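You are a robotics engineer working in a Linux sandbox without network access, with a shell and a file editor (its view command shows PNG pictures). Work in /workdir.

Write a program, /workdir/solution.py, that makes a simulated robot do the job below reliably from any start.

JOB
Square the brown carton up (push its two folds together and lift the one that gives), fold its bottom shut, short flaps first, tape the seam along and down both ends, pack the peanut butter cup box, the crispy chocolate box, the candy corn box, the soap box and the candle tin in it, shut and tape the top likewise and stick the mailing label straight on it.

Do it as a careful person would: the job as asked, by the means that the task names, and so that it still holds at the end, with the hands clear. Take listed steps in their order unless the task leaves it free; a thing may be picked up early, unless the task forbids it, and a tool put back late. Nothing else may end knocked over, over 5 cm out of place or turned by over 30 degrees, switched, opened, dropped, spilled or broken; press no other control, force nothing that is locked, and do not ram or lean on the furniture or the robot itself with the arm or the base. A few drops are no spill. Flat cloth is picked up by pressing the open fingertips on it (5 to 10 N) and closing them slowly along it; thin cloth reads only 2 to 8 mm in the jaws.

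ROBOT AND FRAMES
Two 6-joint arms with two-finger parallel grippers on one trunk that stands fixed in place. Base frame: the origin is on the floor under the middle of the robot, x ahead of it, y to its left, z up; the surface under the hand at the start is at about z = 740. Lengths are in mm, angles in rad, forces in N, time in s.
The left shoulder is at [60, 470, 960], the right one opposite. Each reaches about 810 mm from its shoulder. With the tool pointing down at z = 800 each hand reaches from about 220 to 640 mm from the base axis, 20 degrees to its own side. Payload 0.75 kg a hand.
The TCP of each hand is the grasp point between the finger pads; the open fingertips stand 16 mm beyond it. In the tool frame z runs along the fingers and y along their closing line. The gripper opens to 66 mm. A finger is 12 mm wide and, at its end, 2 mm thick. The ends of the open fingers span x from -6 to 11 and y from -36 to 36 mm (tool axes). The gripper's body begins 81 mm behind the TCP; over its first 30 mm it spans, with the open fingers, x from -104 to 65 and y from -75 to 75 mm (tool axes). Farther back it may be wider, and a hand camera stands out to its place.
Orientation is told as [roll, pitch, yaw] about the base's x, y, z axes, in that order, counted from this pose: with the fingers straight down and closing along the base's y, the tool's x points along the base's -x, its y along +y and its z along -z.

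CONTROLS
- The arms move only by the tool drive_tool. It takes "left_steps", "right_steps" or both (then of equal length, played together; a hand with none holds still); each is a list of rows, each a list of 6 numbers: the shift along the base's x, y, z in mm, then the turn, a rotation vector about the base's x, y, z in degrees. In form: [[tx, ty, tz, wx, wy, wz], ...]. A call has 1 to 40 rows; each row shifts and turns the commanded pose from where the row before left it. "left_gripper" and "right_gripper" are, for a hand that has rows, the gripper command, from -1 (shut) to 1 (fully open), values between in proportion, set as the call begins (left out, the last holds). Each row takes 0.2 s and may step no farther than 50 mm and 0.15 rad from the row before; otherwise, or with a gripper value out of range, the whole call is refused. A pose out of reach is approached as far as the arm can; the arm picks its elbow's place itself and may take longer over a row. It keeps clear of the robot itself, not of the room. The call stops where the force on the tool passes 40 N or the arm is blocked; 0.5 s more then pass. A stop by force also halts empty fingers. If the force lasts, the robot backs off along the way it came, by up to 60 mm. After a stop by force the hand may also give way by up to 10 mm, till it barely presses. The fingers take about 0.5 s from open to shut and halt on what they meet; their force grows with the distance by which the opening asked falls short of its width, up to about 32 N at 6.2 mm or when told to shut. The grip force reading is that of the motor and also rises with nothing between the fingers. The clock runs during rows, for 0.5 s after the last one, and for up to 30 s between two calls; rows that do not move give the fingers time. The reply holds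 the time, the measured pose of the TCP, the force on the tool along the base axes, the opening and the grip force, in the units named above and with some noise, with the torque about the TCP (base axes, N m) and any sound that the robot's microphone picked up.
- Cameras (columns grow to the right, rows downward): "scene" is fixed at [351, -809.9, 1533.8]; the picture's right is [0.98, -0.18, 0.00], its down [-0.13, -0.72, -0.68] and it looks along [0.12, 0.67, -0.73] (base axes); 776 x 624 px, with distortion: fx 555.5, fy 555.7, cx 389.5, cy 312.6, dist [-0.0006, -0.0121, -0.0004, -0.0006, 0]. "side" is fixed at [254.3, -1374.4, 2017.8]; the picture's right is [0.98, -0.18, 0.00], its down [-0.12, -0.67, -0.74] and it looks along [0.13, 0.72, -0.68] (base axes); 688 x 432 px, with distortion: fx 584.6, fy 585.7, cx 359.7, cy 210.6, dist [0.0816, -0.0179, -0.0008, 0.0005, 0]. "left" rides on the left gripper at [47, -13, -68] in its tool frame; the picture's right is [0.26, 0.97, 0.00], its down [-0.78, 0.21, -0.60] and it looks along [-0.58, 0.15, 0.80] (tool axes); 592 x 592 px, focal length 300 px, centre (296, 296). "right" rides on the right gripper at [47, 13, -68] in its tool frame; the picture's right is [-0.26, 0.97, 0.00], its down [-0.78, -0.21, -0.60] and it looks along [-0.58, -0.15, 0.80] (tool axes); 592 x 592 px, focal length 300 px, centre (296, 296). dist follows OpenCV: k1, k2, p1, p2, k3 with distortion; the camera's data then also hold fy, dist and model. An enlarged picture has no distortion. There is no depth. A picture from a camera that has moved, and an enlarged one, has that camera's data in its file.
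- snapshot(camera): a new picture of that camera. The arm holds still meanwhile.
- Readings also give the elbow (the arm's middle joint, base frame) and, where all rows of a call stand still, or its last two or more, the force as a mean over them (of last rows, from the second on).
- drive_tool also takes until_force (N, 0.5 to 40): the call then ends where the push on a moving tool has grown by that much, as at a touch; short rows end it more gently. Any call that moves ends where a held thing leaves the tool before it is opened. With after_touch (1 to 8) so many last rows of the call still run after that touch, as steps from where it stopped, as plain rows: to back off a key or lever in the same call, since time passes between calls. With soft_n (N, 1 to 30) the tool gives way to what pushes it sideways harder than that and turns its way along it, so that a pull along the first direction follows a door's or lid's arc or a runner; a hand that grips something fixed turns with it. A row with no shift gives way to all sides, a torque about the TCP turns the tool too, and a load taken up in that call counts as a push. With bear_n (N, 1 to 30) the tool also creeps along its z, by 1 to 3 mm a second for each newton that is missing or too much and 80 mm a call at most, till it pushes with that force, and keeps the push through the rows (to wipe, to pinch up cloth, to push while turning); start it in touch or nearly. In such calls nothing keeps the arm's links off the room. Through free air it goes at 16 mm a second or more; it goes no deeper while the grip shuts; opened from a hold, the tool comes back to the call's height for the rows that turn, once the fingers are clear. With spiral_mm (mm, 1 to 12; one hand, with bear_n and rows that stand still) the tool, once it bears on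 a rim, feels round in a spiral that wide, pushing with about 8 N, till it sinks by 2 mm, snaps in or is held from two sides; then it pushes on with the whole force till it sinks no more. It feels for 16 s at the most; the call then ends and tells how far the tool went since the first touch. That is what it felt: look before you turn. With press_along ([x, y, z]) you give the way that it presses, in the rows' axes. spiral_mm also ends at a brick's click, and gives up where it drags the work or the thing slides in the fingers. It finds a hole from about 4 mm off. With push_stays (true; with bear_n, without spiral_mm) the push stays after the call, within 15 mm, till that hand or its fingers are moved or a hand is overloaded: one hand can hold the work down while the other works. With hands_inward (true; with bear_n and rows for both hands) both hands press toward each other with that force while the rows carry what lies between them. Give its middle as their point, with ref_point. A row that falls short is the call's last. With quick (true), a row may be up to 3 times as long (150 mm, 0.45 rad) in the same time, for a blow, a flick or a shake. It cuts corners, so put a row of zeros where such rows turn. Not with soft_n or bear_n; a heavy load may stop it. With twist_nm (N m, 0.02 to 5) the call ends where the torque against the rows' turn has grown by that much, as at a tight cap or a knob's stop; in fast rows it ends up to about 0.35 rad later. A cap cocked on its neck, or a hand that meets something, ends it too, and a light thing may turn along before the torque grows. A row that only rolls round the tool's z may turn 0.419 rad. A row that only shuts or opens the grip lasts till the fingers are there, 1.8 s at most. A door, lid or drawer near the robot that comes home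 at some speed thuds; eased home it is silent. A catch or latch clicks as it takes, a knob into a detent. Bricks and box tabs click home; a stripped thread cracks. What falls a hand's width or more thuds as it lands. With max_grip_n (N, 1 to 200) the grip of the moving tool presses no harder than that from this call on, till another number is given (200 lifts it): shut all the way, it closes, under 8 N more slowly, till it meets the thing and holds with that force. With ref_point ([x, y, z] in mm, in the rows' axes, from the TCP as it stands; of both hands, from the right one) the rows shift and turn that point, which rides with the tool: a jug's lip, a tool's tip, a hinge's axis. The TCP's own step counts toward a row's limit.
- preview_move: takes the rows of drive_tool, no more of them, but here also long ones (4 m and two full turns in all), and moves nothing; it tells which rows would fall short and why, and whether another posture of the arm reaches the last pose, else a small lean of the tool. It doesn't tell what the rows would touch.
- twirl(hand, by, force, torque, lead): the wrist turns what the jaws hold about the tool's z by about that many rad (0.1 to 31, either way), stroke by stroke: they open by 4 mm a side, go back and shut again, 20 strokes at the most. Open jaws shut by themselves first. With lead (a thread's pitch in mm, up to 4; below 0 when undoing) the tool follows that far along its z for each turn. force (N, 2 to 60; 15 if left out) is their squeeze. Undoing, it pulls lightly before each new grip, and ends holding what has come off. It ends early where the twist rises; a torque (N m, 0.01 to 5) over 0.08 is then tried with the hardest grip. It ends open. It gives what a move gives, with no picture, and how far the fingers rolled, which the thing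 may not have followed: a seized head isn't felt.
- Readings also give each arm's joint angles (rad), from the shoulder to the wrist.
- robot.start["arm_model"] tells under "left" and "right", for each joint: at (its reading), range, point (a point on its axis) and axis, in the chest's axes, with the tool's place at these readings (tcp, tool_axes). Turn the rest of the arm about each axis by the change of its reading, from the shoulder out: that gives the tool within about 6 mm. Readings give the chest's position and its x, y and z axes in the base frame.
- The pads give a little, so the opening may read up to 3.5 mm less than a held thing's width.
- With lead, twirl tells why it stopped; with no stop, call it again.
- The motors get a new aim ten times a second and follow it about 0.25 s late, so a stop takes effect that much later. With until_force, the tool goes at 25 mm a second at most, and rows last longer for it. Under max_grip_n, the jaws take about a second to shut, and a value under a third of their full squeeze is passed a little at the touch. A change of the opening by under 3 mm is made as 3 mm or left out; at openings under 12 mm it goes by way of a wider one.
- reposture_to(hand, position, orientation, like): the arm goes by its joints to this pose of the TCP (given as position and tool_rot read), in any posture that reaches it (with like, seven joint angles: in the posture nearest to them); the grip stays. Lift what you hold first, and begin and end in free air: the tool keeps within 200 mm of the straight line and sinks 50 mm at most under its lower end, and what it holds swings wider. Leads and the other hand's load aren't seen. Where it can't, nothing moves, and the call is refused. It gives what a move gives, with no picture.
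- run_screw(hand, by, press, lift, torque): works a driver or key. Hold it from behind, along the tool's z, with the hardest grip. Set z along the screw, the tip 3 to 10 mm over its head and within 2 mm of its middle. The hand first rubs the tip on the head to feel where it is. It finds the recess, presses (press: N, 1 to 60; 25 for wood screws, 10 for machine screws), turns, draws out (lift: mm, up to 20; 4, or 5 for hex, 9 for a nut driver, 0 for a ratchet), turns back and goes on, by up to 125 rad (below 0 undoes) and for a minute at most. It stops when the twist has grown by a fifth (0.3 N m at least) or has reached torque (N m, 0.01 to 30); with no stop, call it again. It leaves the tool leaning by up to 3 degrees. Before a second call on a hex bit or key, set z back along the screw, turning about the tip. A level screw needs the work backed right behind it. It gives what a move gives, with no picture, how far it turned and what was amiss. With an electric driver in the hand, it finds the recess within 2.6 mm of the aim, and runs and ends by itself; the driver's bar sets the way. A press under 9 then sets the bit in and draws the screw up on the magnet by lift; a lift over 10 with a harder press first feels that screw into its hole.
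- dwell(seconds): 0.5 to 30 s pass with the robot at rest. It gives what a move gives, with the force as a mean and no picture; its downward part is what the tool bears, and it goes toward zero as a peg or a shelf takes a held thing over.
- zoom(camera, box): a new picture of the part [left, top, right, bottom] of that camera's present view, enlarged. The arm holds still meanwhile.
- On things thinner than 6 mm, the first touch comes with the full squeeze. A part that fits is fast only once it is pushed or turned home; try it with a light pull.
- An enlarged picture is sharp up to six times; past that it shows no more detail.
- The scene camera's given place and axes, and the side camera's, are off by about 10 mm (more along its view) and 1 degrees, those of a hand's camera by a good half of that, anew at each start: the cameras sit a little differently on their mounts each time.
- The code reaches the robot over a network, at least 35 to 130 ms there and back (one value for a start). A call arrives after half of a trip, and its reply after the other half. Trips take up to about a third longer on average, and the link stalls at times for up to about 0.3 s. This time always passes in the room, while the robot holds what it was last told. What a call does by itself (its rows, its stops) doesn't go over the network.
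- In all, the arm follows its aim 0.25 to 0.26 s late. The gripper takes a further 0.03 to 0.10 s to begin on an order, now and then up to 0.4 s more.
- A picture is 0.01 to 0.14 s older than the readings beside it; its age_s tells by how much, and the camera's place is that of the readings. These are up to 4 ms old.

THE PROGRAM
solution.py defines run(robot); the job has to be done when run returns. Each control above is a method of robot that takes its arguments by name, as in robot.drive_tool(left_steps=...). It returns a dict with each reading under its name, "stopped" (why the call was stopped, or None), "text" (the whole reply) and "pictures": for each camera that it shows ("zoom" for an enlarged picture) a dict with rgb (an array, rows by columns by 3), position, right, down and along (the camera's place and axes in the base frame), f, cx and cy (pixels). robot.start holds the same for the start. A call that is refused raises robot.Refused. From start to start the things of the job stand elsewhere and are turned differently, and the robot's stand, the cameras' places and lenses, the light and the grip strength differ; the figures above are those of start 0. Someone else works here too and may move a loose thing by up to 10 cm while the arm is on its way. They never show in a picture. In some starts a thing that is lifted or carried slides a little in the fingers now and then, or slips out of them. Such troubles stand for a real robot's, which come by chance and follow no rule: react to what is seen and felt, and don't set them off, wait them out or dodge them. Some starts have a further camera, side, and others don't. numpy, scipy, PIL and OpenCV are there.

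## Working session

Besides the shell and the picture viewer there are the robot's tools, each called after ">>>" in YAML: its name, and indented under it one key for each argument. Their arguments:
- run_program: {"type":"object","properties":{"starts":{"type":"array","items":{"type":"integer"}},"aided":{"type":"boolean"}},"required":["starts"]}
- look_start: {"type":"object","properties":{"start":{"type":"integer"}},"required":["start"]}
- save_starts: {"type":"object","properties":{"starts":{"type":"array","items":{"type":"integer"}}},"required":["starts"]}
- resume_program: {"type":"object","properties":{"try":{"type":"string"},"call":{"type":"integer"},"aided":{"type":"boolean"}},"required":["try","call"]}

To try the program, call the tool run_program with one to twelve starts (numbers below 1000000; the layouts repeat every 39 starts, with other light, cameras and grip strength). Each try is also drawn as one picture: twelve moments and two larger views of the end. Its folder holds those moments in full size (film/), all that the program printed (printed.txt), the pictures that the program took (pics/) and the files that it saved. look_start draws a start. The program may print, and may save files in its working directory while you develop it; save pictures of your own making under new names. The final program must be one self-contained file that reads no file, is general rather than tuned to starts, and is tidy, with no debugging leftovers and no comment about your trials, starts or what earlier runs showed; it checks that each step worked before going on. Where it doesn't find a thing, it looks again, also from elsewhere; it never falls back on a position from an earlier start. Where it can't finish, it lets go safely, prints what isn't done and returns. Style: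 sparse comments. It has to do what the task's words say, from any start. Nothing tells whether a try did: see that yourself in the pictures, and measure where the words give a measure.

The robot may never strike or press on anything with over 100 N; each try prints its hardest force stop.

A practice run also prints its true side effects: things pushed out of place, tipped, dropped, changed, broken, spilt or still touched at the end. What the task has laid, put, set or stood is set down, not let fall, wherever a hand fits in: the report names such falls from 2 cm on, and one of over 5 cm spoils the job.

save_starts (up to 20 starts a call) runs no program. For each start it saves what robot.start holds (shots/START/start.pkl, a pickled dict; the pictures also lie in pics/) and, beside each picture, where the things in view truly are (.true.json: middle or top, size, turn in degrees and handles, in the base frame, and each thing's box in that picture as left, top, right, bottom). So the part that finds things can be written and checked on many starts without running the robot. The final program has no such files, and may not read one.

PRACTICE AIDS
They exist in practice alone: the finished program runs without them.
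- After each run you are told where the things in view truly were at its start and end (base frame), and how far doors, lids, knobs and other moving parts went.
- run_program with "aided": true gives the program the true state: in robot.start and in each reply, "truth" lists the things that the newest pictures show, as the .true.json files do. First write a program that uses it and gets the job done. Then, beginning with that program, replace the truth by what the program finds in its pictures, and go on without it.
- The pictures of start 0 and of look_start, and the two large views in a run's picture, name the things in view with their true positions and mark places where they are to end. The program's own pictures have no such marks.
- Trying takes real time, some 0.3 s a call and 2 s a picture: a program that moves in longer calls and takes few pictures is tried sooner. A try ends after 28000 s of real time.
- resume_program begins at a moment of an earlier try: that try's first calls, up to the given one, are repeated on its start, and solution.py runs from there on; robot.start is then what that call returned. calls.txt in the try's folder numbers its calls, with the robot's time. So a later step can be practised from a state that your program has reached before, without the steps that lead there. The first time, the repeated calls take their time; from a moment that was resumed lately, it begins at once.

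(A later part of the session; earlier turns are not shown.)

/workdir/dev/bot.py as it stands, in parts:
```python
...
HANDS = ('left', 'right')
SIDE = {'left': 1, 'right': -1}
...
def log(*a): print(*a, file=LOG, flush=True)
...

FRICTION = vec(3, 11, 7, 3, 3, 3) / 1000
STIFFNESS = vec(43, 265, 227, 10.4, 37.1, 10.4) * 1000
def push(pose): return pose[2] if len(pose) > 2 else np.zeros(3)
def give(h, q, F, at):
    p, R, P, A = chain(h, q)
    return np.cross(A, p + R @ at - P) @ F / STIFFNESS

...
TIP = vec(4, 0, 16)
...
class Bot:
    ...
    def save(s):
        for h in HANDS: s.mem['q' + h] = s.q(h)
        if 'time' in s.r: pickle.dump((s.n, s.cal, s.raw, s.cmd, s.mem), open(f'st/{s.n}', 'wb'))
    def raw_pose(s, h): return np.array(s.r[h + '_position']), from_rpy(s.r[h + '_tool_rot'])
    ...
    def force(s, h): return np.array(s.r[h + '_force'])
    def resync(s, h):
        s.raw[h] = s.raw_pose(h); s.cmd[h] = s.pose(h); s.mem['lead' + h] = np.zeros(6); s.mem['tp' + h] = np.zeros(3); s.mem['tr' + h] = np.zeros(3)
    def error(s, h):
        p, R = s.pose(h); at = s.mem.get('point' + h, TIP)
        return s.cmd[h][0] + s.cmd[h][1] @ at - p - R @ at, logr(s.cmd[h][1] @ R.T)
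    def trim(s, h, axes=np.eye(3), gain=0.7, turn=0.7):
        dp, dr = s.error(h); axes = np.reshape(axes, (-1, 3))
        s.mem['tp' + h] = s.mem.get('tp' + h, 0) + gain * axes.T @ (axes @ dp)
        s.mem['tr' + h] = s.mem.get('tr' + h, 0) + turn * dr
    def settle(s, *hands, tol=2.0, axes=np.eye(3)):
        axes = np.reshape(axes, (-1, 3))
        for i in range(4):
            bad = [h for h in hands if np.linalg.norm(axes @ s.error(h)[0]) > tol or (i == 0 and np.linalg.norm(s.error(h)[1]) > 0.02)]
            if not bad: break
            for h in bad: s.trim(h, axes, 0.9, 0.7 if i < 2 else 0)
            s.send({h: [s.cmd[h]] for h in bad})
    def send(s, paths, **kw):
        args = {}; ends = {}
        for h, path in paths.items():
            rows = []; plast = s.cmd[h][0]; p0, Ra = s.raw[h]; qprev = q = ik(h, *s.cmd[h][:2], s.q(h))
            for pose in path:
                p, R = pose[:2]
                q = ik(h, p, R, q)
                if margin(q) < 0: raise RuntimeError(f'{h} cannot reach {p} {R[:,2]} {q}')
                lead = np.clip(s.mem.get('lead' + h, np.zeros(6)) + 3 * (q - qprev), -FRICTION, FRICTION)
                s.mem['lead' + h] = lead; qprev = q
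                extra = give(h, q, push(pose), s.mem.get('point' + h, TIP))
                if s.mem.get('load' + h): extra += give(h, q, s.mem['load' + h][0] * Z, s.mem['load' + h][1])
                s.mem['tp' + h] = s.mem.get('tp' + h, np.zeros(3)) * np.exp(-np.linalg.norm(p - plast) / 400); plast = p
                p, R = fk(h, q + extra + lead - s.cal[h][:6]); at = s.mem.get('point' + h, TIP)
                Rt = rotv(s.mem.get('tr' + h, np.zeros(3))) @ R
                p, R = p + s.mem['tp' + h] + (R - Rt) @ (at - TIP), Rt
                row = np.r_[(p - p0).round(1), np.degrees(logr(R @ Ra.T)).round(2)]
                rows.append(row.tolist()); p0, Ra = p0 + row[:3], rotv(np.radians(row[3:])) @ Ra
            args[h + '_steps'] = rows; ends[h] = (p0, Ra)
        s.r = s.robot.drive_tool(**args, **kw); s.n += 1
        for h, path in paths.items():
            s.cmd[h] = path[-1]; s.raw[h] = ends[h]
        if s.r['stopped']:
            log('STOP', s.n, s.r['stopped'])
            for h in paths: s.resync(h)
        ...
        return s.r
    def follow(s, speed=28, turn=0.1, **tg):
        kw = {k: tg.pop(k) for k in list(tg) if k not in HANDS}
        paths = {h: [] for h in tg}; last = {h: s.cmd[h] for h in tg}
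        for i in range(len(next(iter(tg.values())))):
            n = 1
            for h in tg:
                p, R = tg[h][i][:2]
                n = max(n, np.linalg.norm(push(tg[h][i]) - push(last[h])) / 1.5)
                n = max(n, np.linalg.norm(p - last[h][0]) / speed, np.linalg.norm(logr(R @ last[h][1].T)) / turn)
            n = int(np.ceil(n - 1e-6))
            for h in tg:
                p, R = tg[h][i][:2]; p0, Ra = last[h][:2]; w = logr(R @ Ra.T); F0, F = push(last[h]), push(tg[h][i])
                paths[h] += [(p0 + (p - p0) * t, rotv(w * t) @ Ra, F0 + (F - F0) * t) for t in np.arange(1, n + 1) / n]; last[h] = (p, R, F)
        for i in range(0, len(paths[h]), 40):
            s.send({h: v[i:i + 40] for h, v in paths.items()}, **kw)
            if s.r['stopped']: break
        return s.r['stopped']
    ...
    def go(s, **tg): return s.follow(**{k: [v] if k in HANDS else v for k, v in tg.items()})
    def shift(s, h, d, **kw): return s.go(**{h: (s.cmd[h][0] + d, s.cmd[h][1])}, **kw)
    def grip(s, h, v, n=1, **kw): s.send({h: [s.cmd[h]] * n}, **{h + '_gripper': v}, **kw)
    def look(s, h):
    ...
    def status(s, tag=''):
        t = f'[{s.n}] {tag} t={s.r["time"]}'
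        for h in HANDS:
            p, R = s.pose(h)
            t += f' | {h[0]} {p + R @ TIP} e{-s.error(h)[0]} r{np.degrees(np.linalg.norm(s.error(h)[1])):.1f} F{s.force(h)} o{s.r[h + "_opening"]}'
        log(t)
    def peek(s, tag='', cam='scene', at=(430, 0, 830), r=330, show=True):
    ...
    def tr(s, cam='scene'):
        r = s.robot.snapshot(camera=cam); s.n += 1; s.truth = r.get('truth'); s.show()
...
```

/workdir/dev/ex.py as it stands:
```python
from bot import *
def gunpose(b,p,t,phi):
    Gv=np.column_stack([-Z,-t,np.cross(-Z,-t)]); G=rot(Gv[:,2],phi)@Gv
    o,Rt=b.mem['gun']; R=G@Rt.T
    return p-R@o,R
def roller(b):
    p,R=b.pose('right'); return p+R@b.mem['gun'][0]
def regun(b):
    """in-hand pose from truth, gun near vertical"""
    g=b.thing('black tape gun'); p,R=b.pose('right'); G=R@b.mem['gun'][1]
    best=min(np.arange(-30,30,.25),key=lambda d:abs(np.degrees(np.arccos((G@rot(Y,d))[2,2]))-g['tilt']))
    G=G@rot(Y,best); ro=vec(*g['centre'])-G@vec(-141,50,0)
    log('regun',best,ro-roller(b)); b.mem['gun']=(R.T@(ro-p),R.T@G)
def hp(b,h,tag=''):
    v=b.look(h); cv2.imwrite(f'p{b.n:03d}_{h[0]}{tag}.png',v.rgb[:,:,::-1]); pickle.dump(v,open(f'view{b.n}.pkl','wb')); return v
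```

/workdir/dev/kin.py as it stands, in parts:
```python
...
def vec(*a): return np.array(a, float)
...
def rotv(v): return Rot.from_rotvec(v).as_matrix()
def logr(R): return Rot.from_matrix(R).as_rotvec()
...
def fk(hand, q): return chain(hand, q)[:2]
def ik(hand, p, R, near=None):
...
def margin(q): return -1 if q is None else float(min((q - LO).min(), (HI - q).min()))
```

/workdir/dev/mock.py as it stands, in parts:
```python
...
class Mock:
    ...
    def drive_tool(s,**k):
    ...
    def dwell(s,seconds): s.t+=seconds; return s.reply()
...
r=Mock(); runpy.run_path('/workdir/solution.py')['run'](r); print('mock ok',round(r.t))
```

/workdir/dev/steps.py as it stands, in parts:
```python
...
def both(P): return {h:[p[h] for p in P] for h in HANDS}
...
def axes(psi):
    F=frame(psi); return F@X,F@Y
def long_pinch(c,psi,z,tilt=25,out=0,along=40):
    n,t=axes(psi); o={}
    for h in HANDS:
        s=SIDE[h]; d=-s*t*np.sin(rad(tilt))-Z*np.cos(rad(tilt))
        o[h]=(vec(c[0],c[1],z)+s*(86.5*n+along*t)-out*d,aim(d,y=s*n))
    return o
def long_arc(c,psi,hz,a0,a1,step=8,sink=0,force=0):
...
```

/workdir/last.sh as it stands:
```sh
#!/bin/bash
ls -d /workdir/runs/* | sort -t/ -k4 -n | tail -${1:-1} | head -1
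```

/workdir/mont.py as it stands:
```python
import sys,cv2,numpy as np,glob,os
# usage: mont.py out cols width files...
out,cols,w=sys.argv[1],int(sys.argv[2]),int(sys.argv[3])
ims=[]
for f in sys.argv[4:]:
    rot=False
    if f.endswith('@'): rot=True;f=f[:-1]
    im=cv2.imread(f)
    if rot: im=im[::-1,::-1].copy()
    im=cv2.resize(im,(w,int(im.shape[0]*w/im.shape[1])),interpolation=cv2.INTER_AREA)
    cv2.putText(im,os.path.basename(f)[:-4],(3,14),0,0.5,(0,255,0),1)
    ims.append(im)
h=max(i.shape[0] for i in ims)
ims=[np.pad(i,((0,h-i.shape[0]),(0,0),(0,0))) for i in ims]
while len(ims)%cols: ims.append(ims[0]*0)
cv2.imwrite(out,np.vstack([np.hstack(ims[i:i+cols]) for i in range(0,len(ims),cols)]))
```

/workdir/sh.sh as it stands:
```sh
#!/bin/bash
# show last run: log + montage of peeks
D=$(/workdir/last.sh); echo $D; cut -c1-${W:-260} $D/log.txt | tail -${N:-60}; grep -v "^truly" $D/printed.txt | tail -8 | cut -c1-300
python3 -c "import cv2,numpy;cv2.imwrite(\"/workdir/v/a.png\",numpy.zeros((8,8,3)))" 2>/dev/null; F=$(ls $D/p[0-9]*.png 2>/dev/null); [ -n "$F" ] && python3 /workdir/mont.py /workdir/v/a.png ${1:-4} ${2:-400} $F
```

```bash
cd /workdir
python3 - <<'E'
s=open('dev/bot.py').read()
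a=s.index("    def resync("); z=s.index("    def follow(")
new='''    def resync(s, h):
        s.raw[h] = s.raw_pose(h); s.cmd[h] = s.pose(h); s.mem.pop('lead' + h, None)
    def error(s, h):
        p, R = s.pose(h); at = s.mem.get('point' + h, TIP)
        return s.cmd[h][0] + s.cmd[h][1] @ at - p - R @ at, logr(s.cmd[h][1] @ R.T)
    def settle(s, *hands, tol=2.0, track=np.eye(3)):
        for i in range(4):
            bad = [h for h in hands if np.linalg.norm(np.reshape(track, (-1, 3)) @ s.error(h)[0]) > tol or (i == 0 and np.linalg.norm(s.error(h)[1]) > 0.02)]
            if not bad: break
            s.send({h: [s.cmd[h]] for h in bad}, track=track)
    def send(s, paths, track=np.eye(3), **kw):
        args = {}; ends = {}; expect = {}
        for h, path in paths.items():
            rows = []; p0, Ra = s.raw[h]; q = ik(h, *s.cmd[h][:2], s.q(h)); at = s.mem.get('point' + h, TIP)
            now = s.q(h) + s.cal[h][:6]; lead = s.mem.get('lead' + h, np.zeros(6))
            for pose in path:
                p, R = pose[:2]
                q = ik(h, p, R, q)
                if margin(q) < 0: raise RuntimeError(f'{h} cannot reach {p} {R[:,2]} {q}')
                moves = np.abs(q - now) > 0.002
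                lead = np.where(moves, FRICTION * np.sign(q - now), lead); now = np.where(moves, q, now)
                extra = give(h, q, push(pose), at)
                if s.mem.get('load' + h): extra += give(h, q, s.mem['load' + h][0] * Z, s.mem['load' + h][1])
                p, R = fk(h, q + extra + lead - s.cal[h][:6])
                row = np.r_[(p - p0).round(1), np.degrees(logr(R @ Ra.T)).round(2)]
                row /= max(1, np.linalg.norm(row[:3]) / 49.5, np.linalg.norm(row[3:]) / 8.5)
                rows.append(row.tolist()); p0, Ra = p0 + row[:3], rotv(np.radians(row[3:])) @ Ra
            args[h + '_steps'] = rows; ends[h] = (p0, Ra); s.mem['lead' + h] = lead
        s.r = s.robot.drive_tool(**args, **kw); s.n += 1
        for h, path in paths.items():
            s.cmd[h] = path[-1]; s.raw[h] = ends[h]
            A = np.reshape(track[h] if isinstance(track, dict) else track, (-1, 3)); dp, dr = s.error(h)
            turn = rotv(-0.6 * dr * (len(A) == 3)); arm = ends[h][1] @ s.mem.get('point' + h, TIP)
            s.raw[h] = (ends[h][0] - 0.7 * A.T @ (A @ dp) + arm - turn @ arm, turn @ ends[h][1])
        if s.r['stopped']:
            log('STOP', s.n, s.r['stopped'])
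            for h in paths: s.resync(h)
        for k in s.r:
            if 'sound' in k or 'hear' in k or 'micro' in k: log('SOUND', s.n, k, s.r[k])
        s.save()
        return s.r
'''
s=s[:a]+new+s[z:]
s=s.replace("FRICTION = vec(3, 11, 7, 3, 3, 3) / 1000","FRICTION = vec(3, 11.5, 7, 4, 6, 5) / 1000\nBLIND = np.zeros((0, 3))")
s=s.replace("def grip(s, h, v, n=1, **kw): s.send({h: [s.cmd[h]] * n}, **{h + '_gripper': v}, **kw)","def grip(s, h, v, n=1, **kw): s.send({h: [s.cmd[h]] * n}, track=BLIND, **{h + '_gripper': v}, **kw)\n    def grips(s, v, n=2, **kw): s.send({h: [s.cmd[h]] * n for h in HANDS}, track=BLIND, left_gripper=v, right_gripper=v, **kw)\n    def wait(s, t): s.r = s.robot.dwell(seconds=t); s.n += 1; s.save()")
open('dev/bot.py','w').write(s)
E
cat > solution.py <<'E'
import sys; sys.path.insert(0,'/workdir/dev')
from steps import *
def run(robot):
    b=Bot(robot,'027_start16',118)
    c=vec(381,7,876)
    b.go(**long_pinch(c,-2,1000,out=45),left_gripper=0,right_gripper=0); b.status('pre'); b.settle(*HANDS); b.status('pre')
    b.go(**long_pinch(c,-2,1000),speed=10); b.status('in'); b.grips(-1); b.status('shut')
    c1=vec(410,-20,876)
    b.follow(**both([long_pinch(c,-2,1010)]+[long_pinch(c+(c1-c)*f,-2+62*f,1010) for f in np.linspace(0,1,9)[1:]]+[long_pinch(c1,60,999)]),speed=12,track=BLIND); b.status('yawed')
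    b.grips(0)
    b.go(**long_pinch(c1,60,997,out=45)); b.status('out'); b.tr()
    n,t=axes(60); A=long_arc(c1,60,927,0,8)
    b.go(**{h:(A[h][0][0]+SIDE[h]*n*25+Z*55,A[h][0][1]) for h in HANDS},left_gripper=1,right_gripper=1); b.status()
    b.go(**{h:(A[h][0][0]+SIDE[h]*n*20,A[h][0][1]) for h in HANDS}); b.status(); b.settle(*HANDS); b.status()
    b.follow(**long_arc(c1,60,927,0,45),track=[n,t]); b.status('45'); b.peek('45',at=(400,0,900),r=250)
    b.follow(**long_arc(c1,60,927,45,90),track=[n,t]); b.status('90'); b.peek('90',at=(400,0,900),r=250)
    b.follow(**long_arc(c1,60,927,90,90,sink=6),track=[n,t]); b.status('sink'); b.wait(12); b.tr()
    b.follow(**long_arc(c1,60,927,90,30)); b.status('30'); b.peek('30',at=(400,0,900),r=250)
E
python3 dev/mock.py | cut -c1-200
```

```text
mock ok 36
```

>>> resume_program:
  try: "027_start16"
  call: 118
  aided: true

```text
start 16: the program ran to its end; ended at 338 s after 22 calls; force stops 0; side effects: none; picture: runs/028_start16/film.png
truly, at the start (base frame, mm): brown carton middle [439.0, 75.0, 742.0], turned -90.0 degrees; peanut butter cup box middle [611.0, 437.0, 760.0], turned -6.0 degrees; brown carton inside top [394.0, 75.0, 828.0], turned -90.0 degrees; crispy chocolate box middle [601.0, 345.0, 759.0], turned -4.0 degrees; candy corn box middle [477.0, 452.0, 761.0], turned -9.0 degrees; soap box middle [472.0, 359.0, 761.0], turned -6.0 degrees; candle tin middle [384.0, 408.0, 764.0], turned -96.0 degrees; mailing label middle [464.0, -469.0, 821.0], turned -90.0 degrees; brown carton back bottom flap middle [345.0, -95.0, 752.0], turned to 0.0 degrees (shut 90.0, open 0.0); brown carton front bottom flap middle [345.0, 75.0, 742.0], turned to 0.0 degrees (shut 90.0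, open 0.0); brown carton left bottom flap middle [349.0, 110.0, 749.0], turned to 0.0 degrees (shut 90.0, open 0.0); brown carton back wall middle [439.0, -95.0, 752.0], turned to 178.0 degrees (shut 90.0, open 0.0); brown carton right bottom flap middle [349.0, -130.0, 745.0], turned to -0.0 degrees (shut 90.0, open 0.0); brown carton left wall middle [439.0, 110.0, 749.0], turned to 2.0 degrees (shut 90.0, open 0.0); brown carton right wall middle [439.0, -130.0, 745.0], turned to 2.0 degrees (shut 90.0, open 0.0); brown carton back top flap middle [533.0, -95.0, 752.0], turned to 0.0 degrees (shut 90.0, open 0.0)
truly, at the end (base frame, mm): brown carton middle [368.0, -87.0, 876.0], turned -26.0 degrees; peanut butter cup box middle [611.0, 437.0, 760.0], turned -6.0 degrees; brown carton inside top [406.0, -8.0, 921.0], turned -26.0 degrees; crispy chocolate box middle [601.0, 345.0, 759.0], turned -4.0 degrees; candy corn box middle [477.0, 452.0, 761.0], turned -9.0 degrees; soap box middle [472.0, 359.0, 761.0], turned -6.0 degrees; candle tin middle [384.0, 408.0, 764.0], turned -96.0 degrees; mailing label middle [464.0, -469.0, 821.0], turned -90.0 degrees; brown carton back bottom flap middle [434.0, 36.0, 953.0], turned to 52.8 degrees (shut 90.0, open 0.0); brown carton front bottom flap middle [383.0, -55.0, 953.0], turned to 53.5 degrees (shut 90.0, open 0.0); brown carton left bottom flap middle [337.0, 23.0, 915.0], turned to 100.4 degrees (shut 90.0, open 0.0); brown carton back wall middle [449.0, 67.0, 876.0], turned to 92.3 degrees (shut 90.0, open 0.0); brown carton right bottom flap middle [481.0, -43.0, 916.0], turned to 100.0 degrees (shut 90.0, open 0.0); brown carton left wall middle [299.0, 43.0, 876.0], turned to 87.7 degrees (shut 90.0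, open 0.0); brown carton right wall middle [519.0, -62.0, 876.0], turned to 87.7 degrees (shut 90.0, open 0.0); brown carton front top flap middle [368.0, -86.0, 783.0], turned to 0.3 degrees (shut 90.0, open 0.0)
truly, parts that move: brown carton back bottom flap turns from 90 (shut) to 0 (open) degrees: 0 at the start, -1.5 to 89.6 on the way, 52.8 at the end; brown carton front bottom flap turns from 90 (shut) to 0 (open) degrees: 0 at the start, -1.2 to 90.5 on the way, 53.5 at the end; brown carton left bottom flap turns from 90 (shut) to 0 (open) degrees: 0 at the start, 0 to 164.3 on the way, 100.4 at the end; brown carton back wall turns from 90 (shut) to 0 (open) degrees: 178 at the start, 89.1 to 178 on the way, 92.3 at the end; brown carton right bottom flap turns from 90 (shut) to 0 (open) degrees: -0 at the start, -0 to 164 on the way, 100 at the end; brown carton left wall turns from 90 (shut) to 0 (open) degrees: 2 at the start, 2 to 90.9 on the way, 87.7 at the end; brown carton right wall turns from 90 (shut) to 0 (open) degrees: 2 at the start, 2 to 90.9 on the way, 87.7 at the end; brown carton back top flap turns from 90 (shut) to 0 (open) degrees: 0 at the start, 0 to 0.7 on the way, 0.7 at the end
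```

```bash
cd /workdir; ./sh.sh 3 500
```

```text
/workdir/runs/028_start16
[118] resumed t=297.6 | l [ 377.   202.  1061.4] e[ 2.6 -0.4 -1.7] r0.3 F[ 0.7  0.7 -2.6] o23.5 | r [ 373.1 -189.4 1065.7] e[1.4 0.9 2.6] r0.4 F[-1.  -0.4 -2.8] o23.5
[119] pre t=299.6 | l [ 469.1   58.8 1014.4] e[ -0.3  -1.  -10.2] r1.9 F[-5.9  4.6 -3. ] o33.5 | r [ 289.6  -45.4 1025. ] e[-3.   0.4  0.4] r2.0 F[-3.  -5.  -1.9] o33.5
[121] pre t=301.3 | l [ 470.5   59.8 1024.5] e[ 1.1 -0.1 -0.1] r0.2 F[ 8.8 -6.3  2.5] o33.5 | r [ 293.5  -45.7 1024.8] e[0.9 0.1 0.2] r0.5 F[3.3 4.3 1.1] o33.5
[122] in t=303.0 | l [468.1  43.3 986.9] e[-0.7  2.5  3.1] r0.6 F[ 0.5 -1.4  2.4] o33.5 | r [294.5 -28.4 983.4] e[ 1.3 -1.6 -0.4] r0.6 F[0.1 1.1 3. ] o33.5
[123] shut t=304.0 | l [467.8  42.2 986.1] e[-1.   1.4  2.3] r0.3 F[-6.4  4.5 -0.3] o2.5 | r [292.9 -27.2 983.3] e[-0.4 -0.4 -0.5] r0.5 F[-2.7 -3.7  0.9] o2.5
[124] yawed t=308.3 | l [418.2  71.7 984.7] e[-3.2 -1.6  1.9] r1.7 F[ 0.6 -1.4  7.4] o2.5 | r [ 399.  -114.4  985.7] e[ 0.4 -1.   2.8] r1.2 F[3.8 3.6 1.2] o2.5
[126] out t=310.4 | l [ 401.3   83.3 1021.6] e[-3.6  0.5 -0. ] r2.1 F[ 0.5 -0.3 -1.9] o33.5 | r [ 416.  -123.9 1021.5] e[ 0.9 -1.  -0.1] r2.2 F[-6.8 -5.  -2.9] o33.2
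      C [363.0, -98.0, 876.0] y-30.0 t90, back B=1, back wall=90, front B=-0, front T=2, left B=100, left wall=90, right B=100, right wall=90
[128]  t=314.6 | l [ 448.    94.1 1039.3] e[1.4 0.7 2.3] r1.8 F[-7.   3.  -2.4] o66.0 | r [ 373.  -132.7 1039.5] e[-0.4  0.7  2.5] r1.3 F[2.5 2.8 1.3] o66.0
[129]  t=315.7 | l [443.   87.  981.8] e[-1.1 -2.1 -0.2] r0.7 F[ 1.1 -0.5  1.2] o66.0 | r [ 374.5 -130.2  983.2] e[-1.4 -1.2  1.2] r1.0 F[0.4 0.  3.2] o66.0
[131]  t=317.4 | l [443.4  89.  981.6] e[-0.7 -0.  -0.4] r0.3 F[ 7.6 -3.   1.2] o66.0 | r [ 375.5 -129.2  980.7] e[-0.4 -0.2 -1.3] r0.5 F[-1.2  0.6  1.9] o66.0
[132] 45 t=319.4 | l [438.5  60.5 971.8] e[24.6 23.7  3.1] r2.9 F[-2.1 10.1  2.7] o66.0 | r [408.9 -83.5 965.8] e[ 2.8 -6.7 -2.9] r0.8 F[-5.8 -8.3  2.9] o65.8
      C [373.0, -86.0, 876.0] y-27.0 t90, back B=23, back wall=92, front B=28, front T=0, left B=100, left wall=88, right B=100, right wall=88
[134] 90 t=321.5 | l [399.4  13.3 937.5] e[-4.7 -6.4  6.5] r1.5 F[2.1 0.4 4.2] o65.8 | r [418.2 -61.1 933.3] e[ 2.3 -1.3  2.3] r1.2 F[-2.6 -5.   6. ] o65.8
      C [371.0, -90.0, 876.0] y-25.0 t90, back B=86, back wall=92, front B=86, front T=2, left B=100, left wall=88, right B=100, right wall=88
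[136] sink t=322.9 | l [397.9  13.  934.4] e[-6.2 -6.8  9.4] r1.3 F[ 3.5 -0.9  5.4] o65.5 | r [419.5 -58.9 931.4] e[3.6 0.9 6.4] r1.7 F[ 2.1 -1.6  7.9] o65.8
      C [372.0, -88.0, 876.0] y-25.0 t90, back B=90, back wall=92, front B=90, front T=0, left B=100, left wall=88, right B=100, right wall=88
[139] 30 t=338.0 | l [413.   41.2 978.2] e[-7.1 -6.2  1.5] r0.5 F[ 4.  -3.6 -0.6] o66.0 | r [395.5 -82.  974.9] e[-4.4  5.3 -1.8] r0.1 F[ 4.9  3.3 -0.3] o66.0
      C [368.0, -87.0, 876.0] y-26.0 t90, back B=53, back wall=92, front B=54, front T=0, left B=100, left wall=88, right B=100, right wall=88
```

View /workdir/v/a.png

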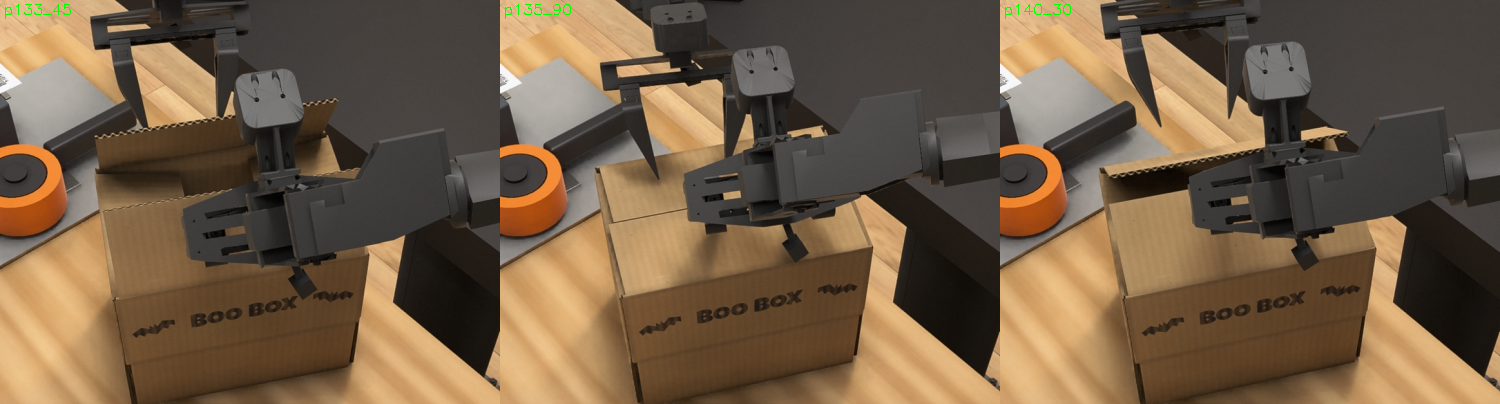

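```bash
cd /workdir; ls; wc -l dev/*.py; cat solution.py
```

```text
dev
last.sh
mont.py
pics
runs
sh.sh
shots
solution.py
start0
v
  209 dev/bot.py
   15 dev/ex.py
   37 dev/fitarm.py
   54 dev/kin.py
   42 dev/lay.py
   44 dev/mock.py
   17 dev/off.py
   77 dev/sfm.py
   73 dev/steps.py
  568 total
import sys; sys.path.insert(0,'/workdir/dev')
from steps import *
def run(robot):
    b=Bot(robot,'027_start16',118)
    c=vec(381,7,876)
    b.go(**long_pinch(c,-2,1000,out=45),left_gripper=0,right_gripper=0); b.status('pre'); b.settle(*HANDS); b.status('pre')
    b.go(**long_pinch(c,-2,1000),speed=10); b.status('in'); b.grips(-1); b.status('shut')
    c1=vec(410,-20,876)
    b.follow(**both([long_pinch(c,-2,1010)]+[long_pinch(c+(c1-c)*f,-2+62*f,1010) for f in np.linspace(0,1,9)[1:]]+[long_pinch(c1,60,999)]),speed=12,track=BLIND); b.status('yawed')
    b.grips(0)
    b.go(**long_pinch(c1,60,997,out=45)); b.status('out'); b.tr()
    n,t=axes(60); A=long_arc(c1,60,927,0,8)
    b.go(**{h:(A[h][0][0]+SIDE[h]*n*25+Z*55,A[h][0][1]) for h in HANDS},left_gripper=1,right_gripper=1); b.status()
    b.go(**{h:(A[h][0][0]+SIDE[h]*n*20,A[h][0][1]) for h in HANDS}); b.status(); b.settle(*HANDS); b.status()
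    b.follow(**long_arc(c1,60,927,0,45),track=[n,t]); b.status('45'); b.peek('45',at=(400,0,900),r=250)
    b.follow(**long_arc(c1,60,927,45,90),track=[n,t]); b.status('90'); b.peek('90',at=(400,0,900),r=250)
    b.follow(**long_arc(c1,60,927,90,90,sink=6),track=[n,t]); b.status('sink'); b.wait(12); b.tr()
    b.follow(**long_arc(c1,60,927,90,30)); b.status('30'); b.peek('30',at=(400,0,900),r=250)
```

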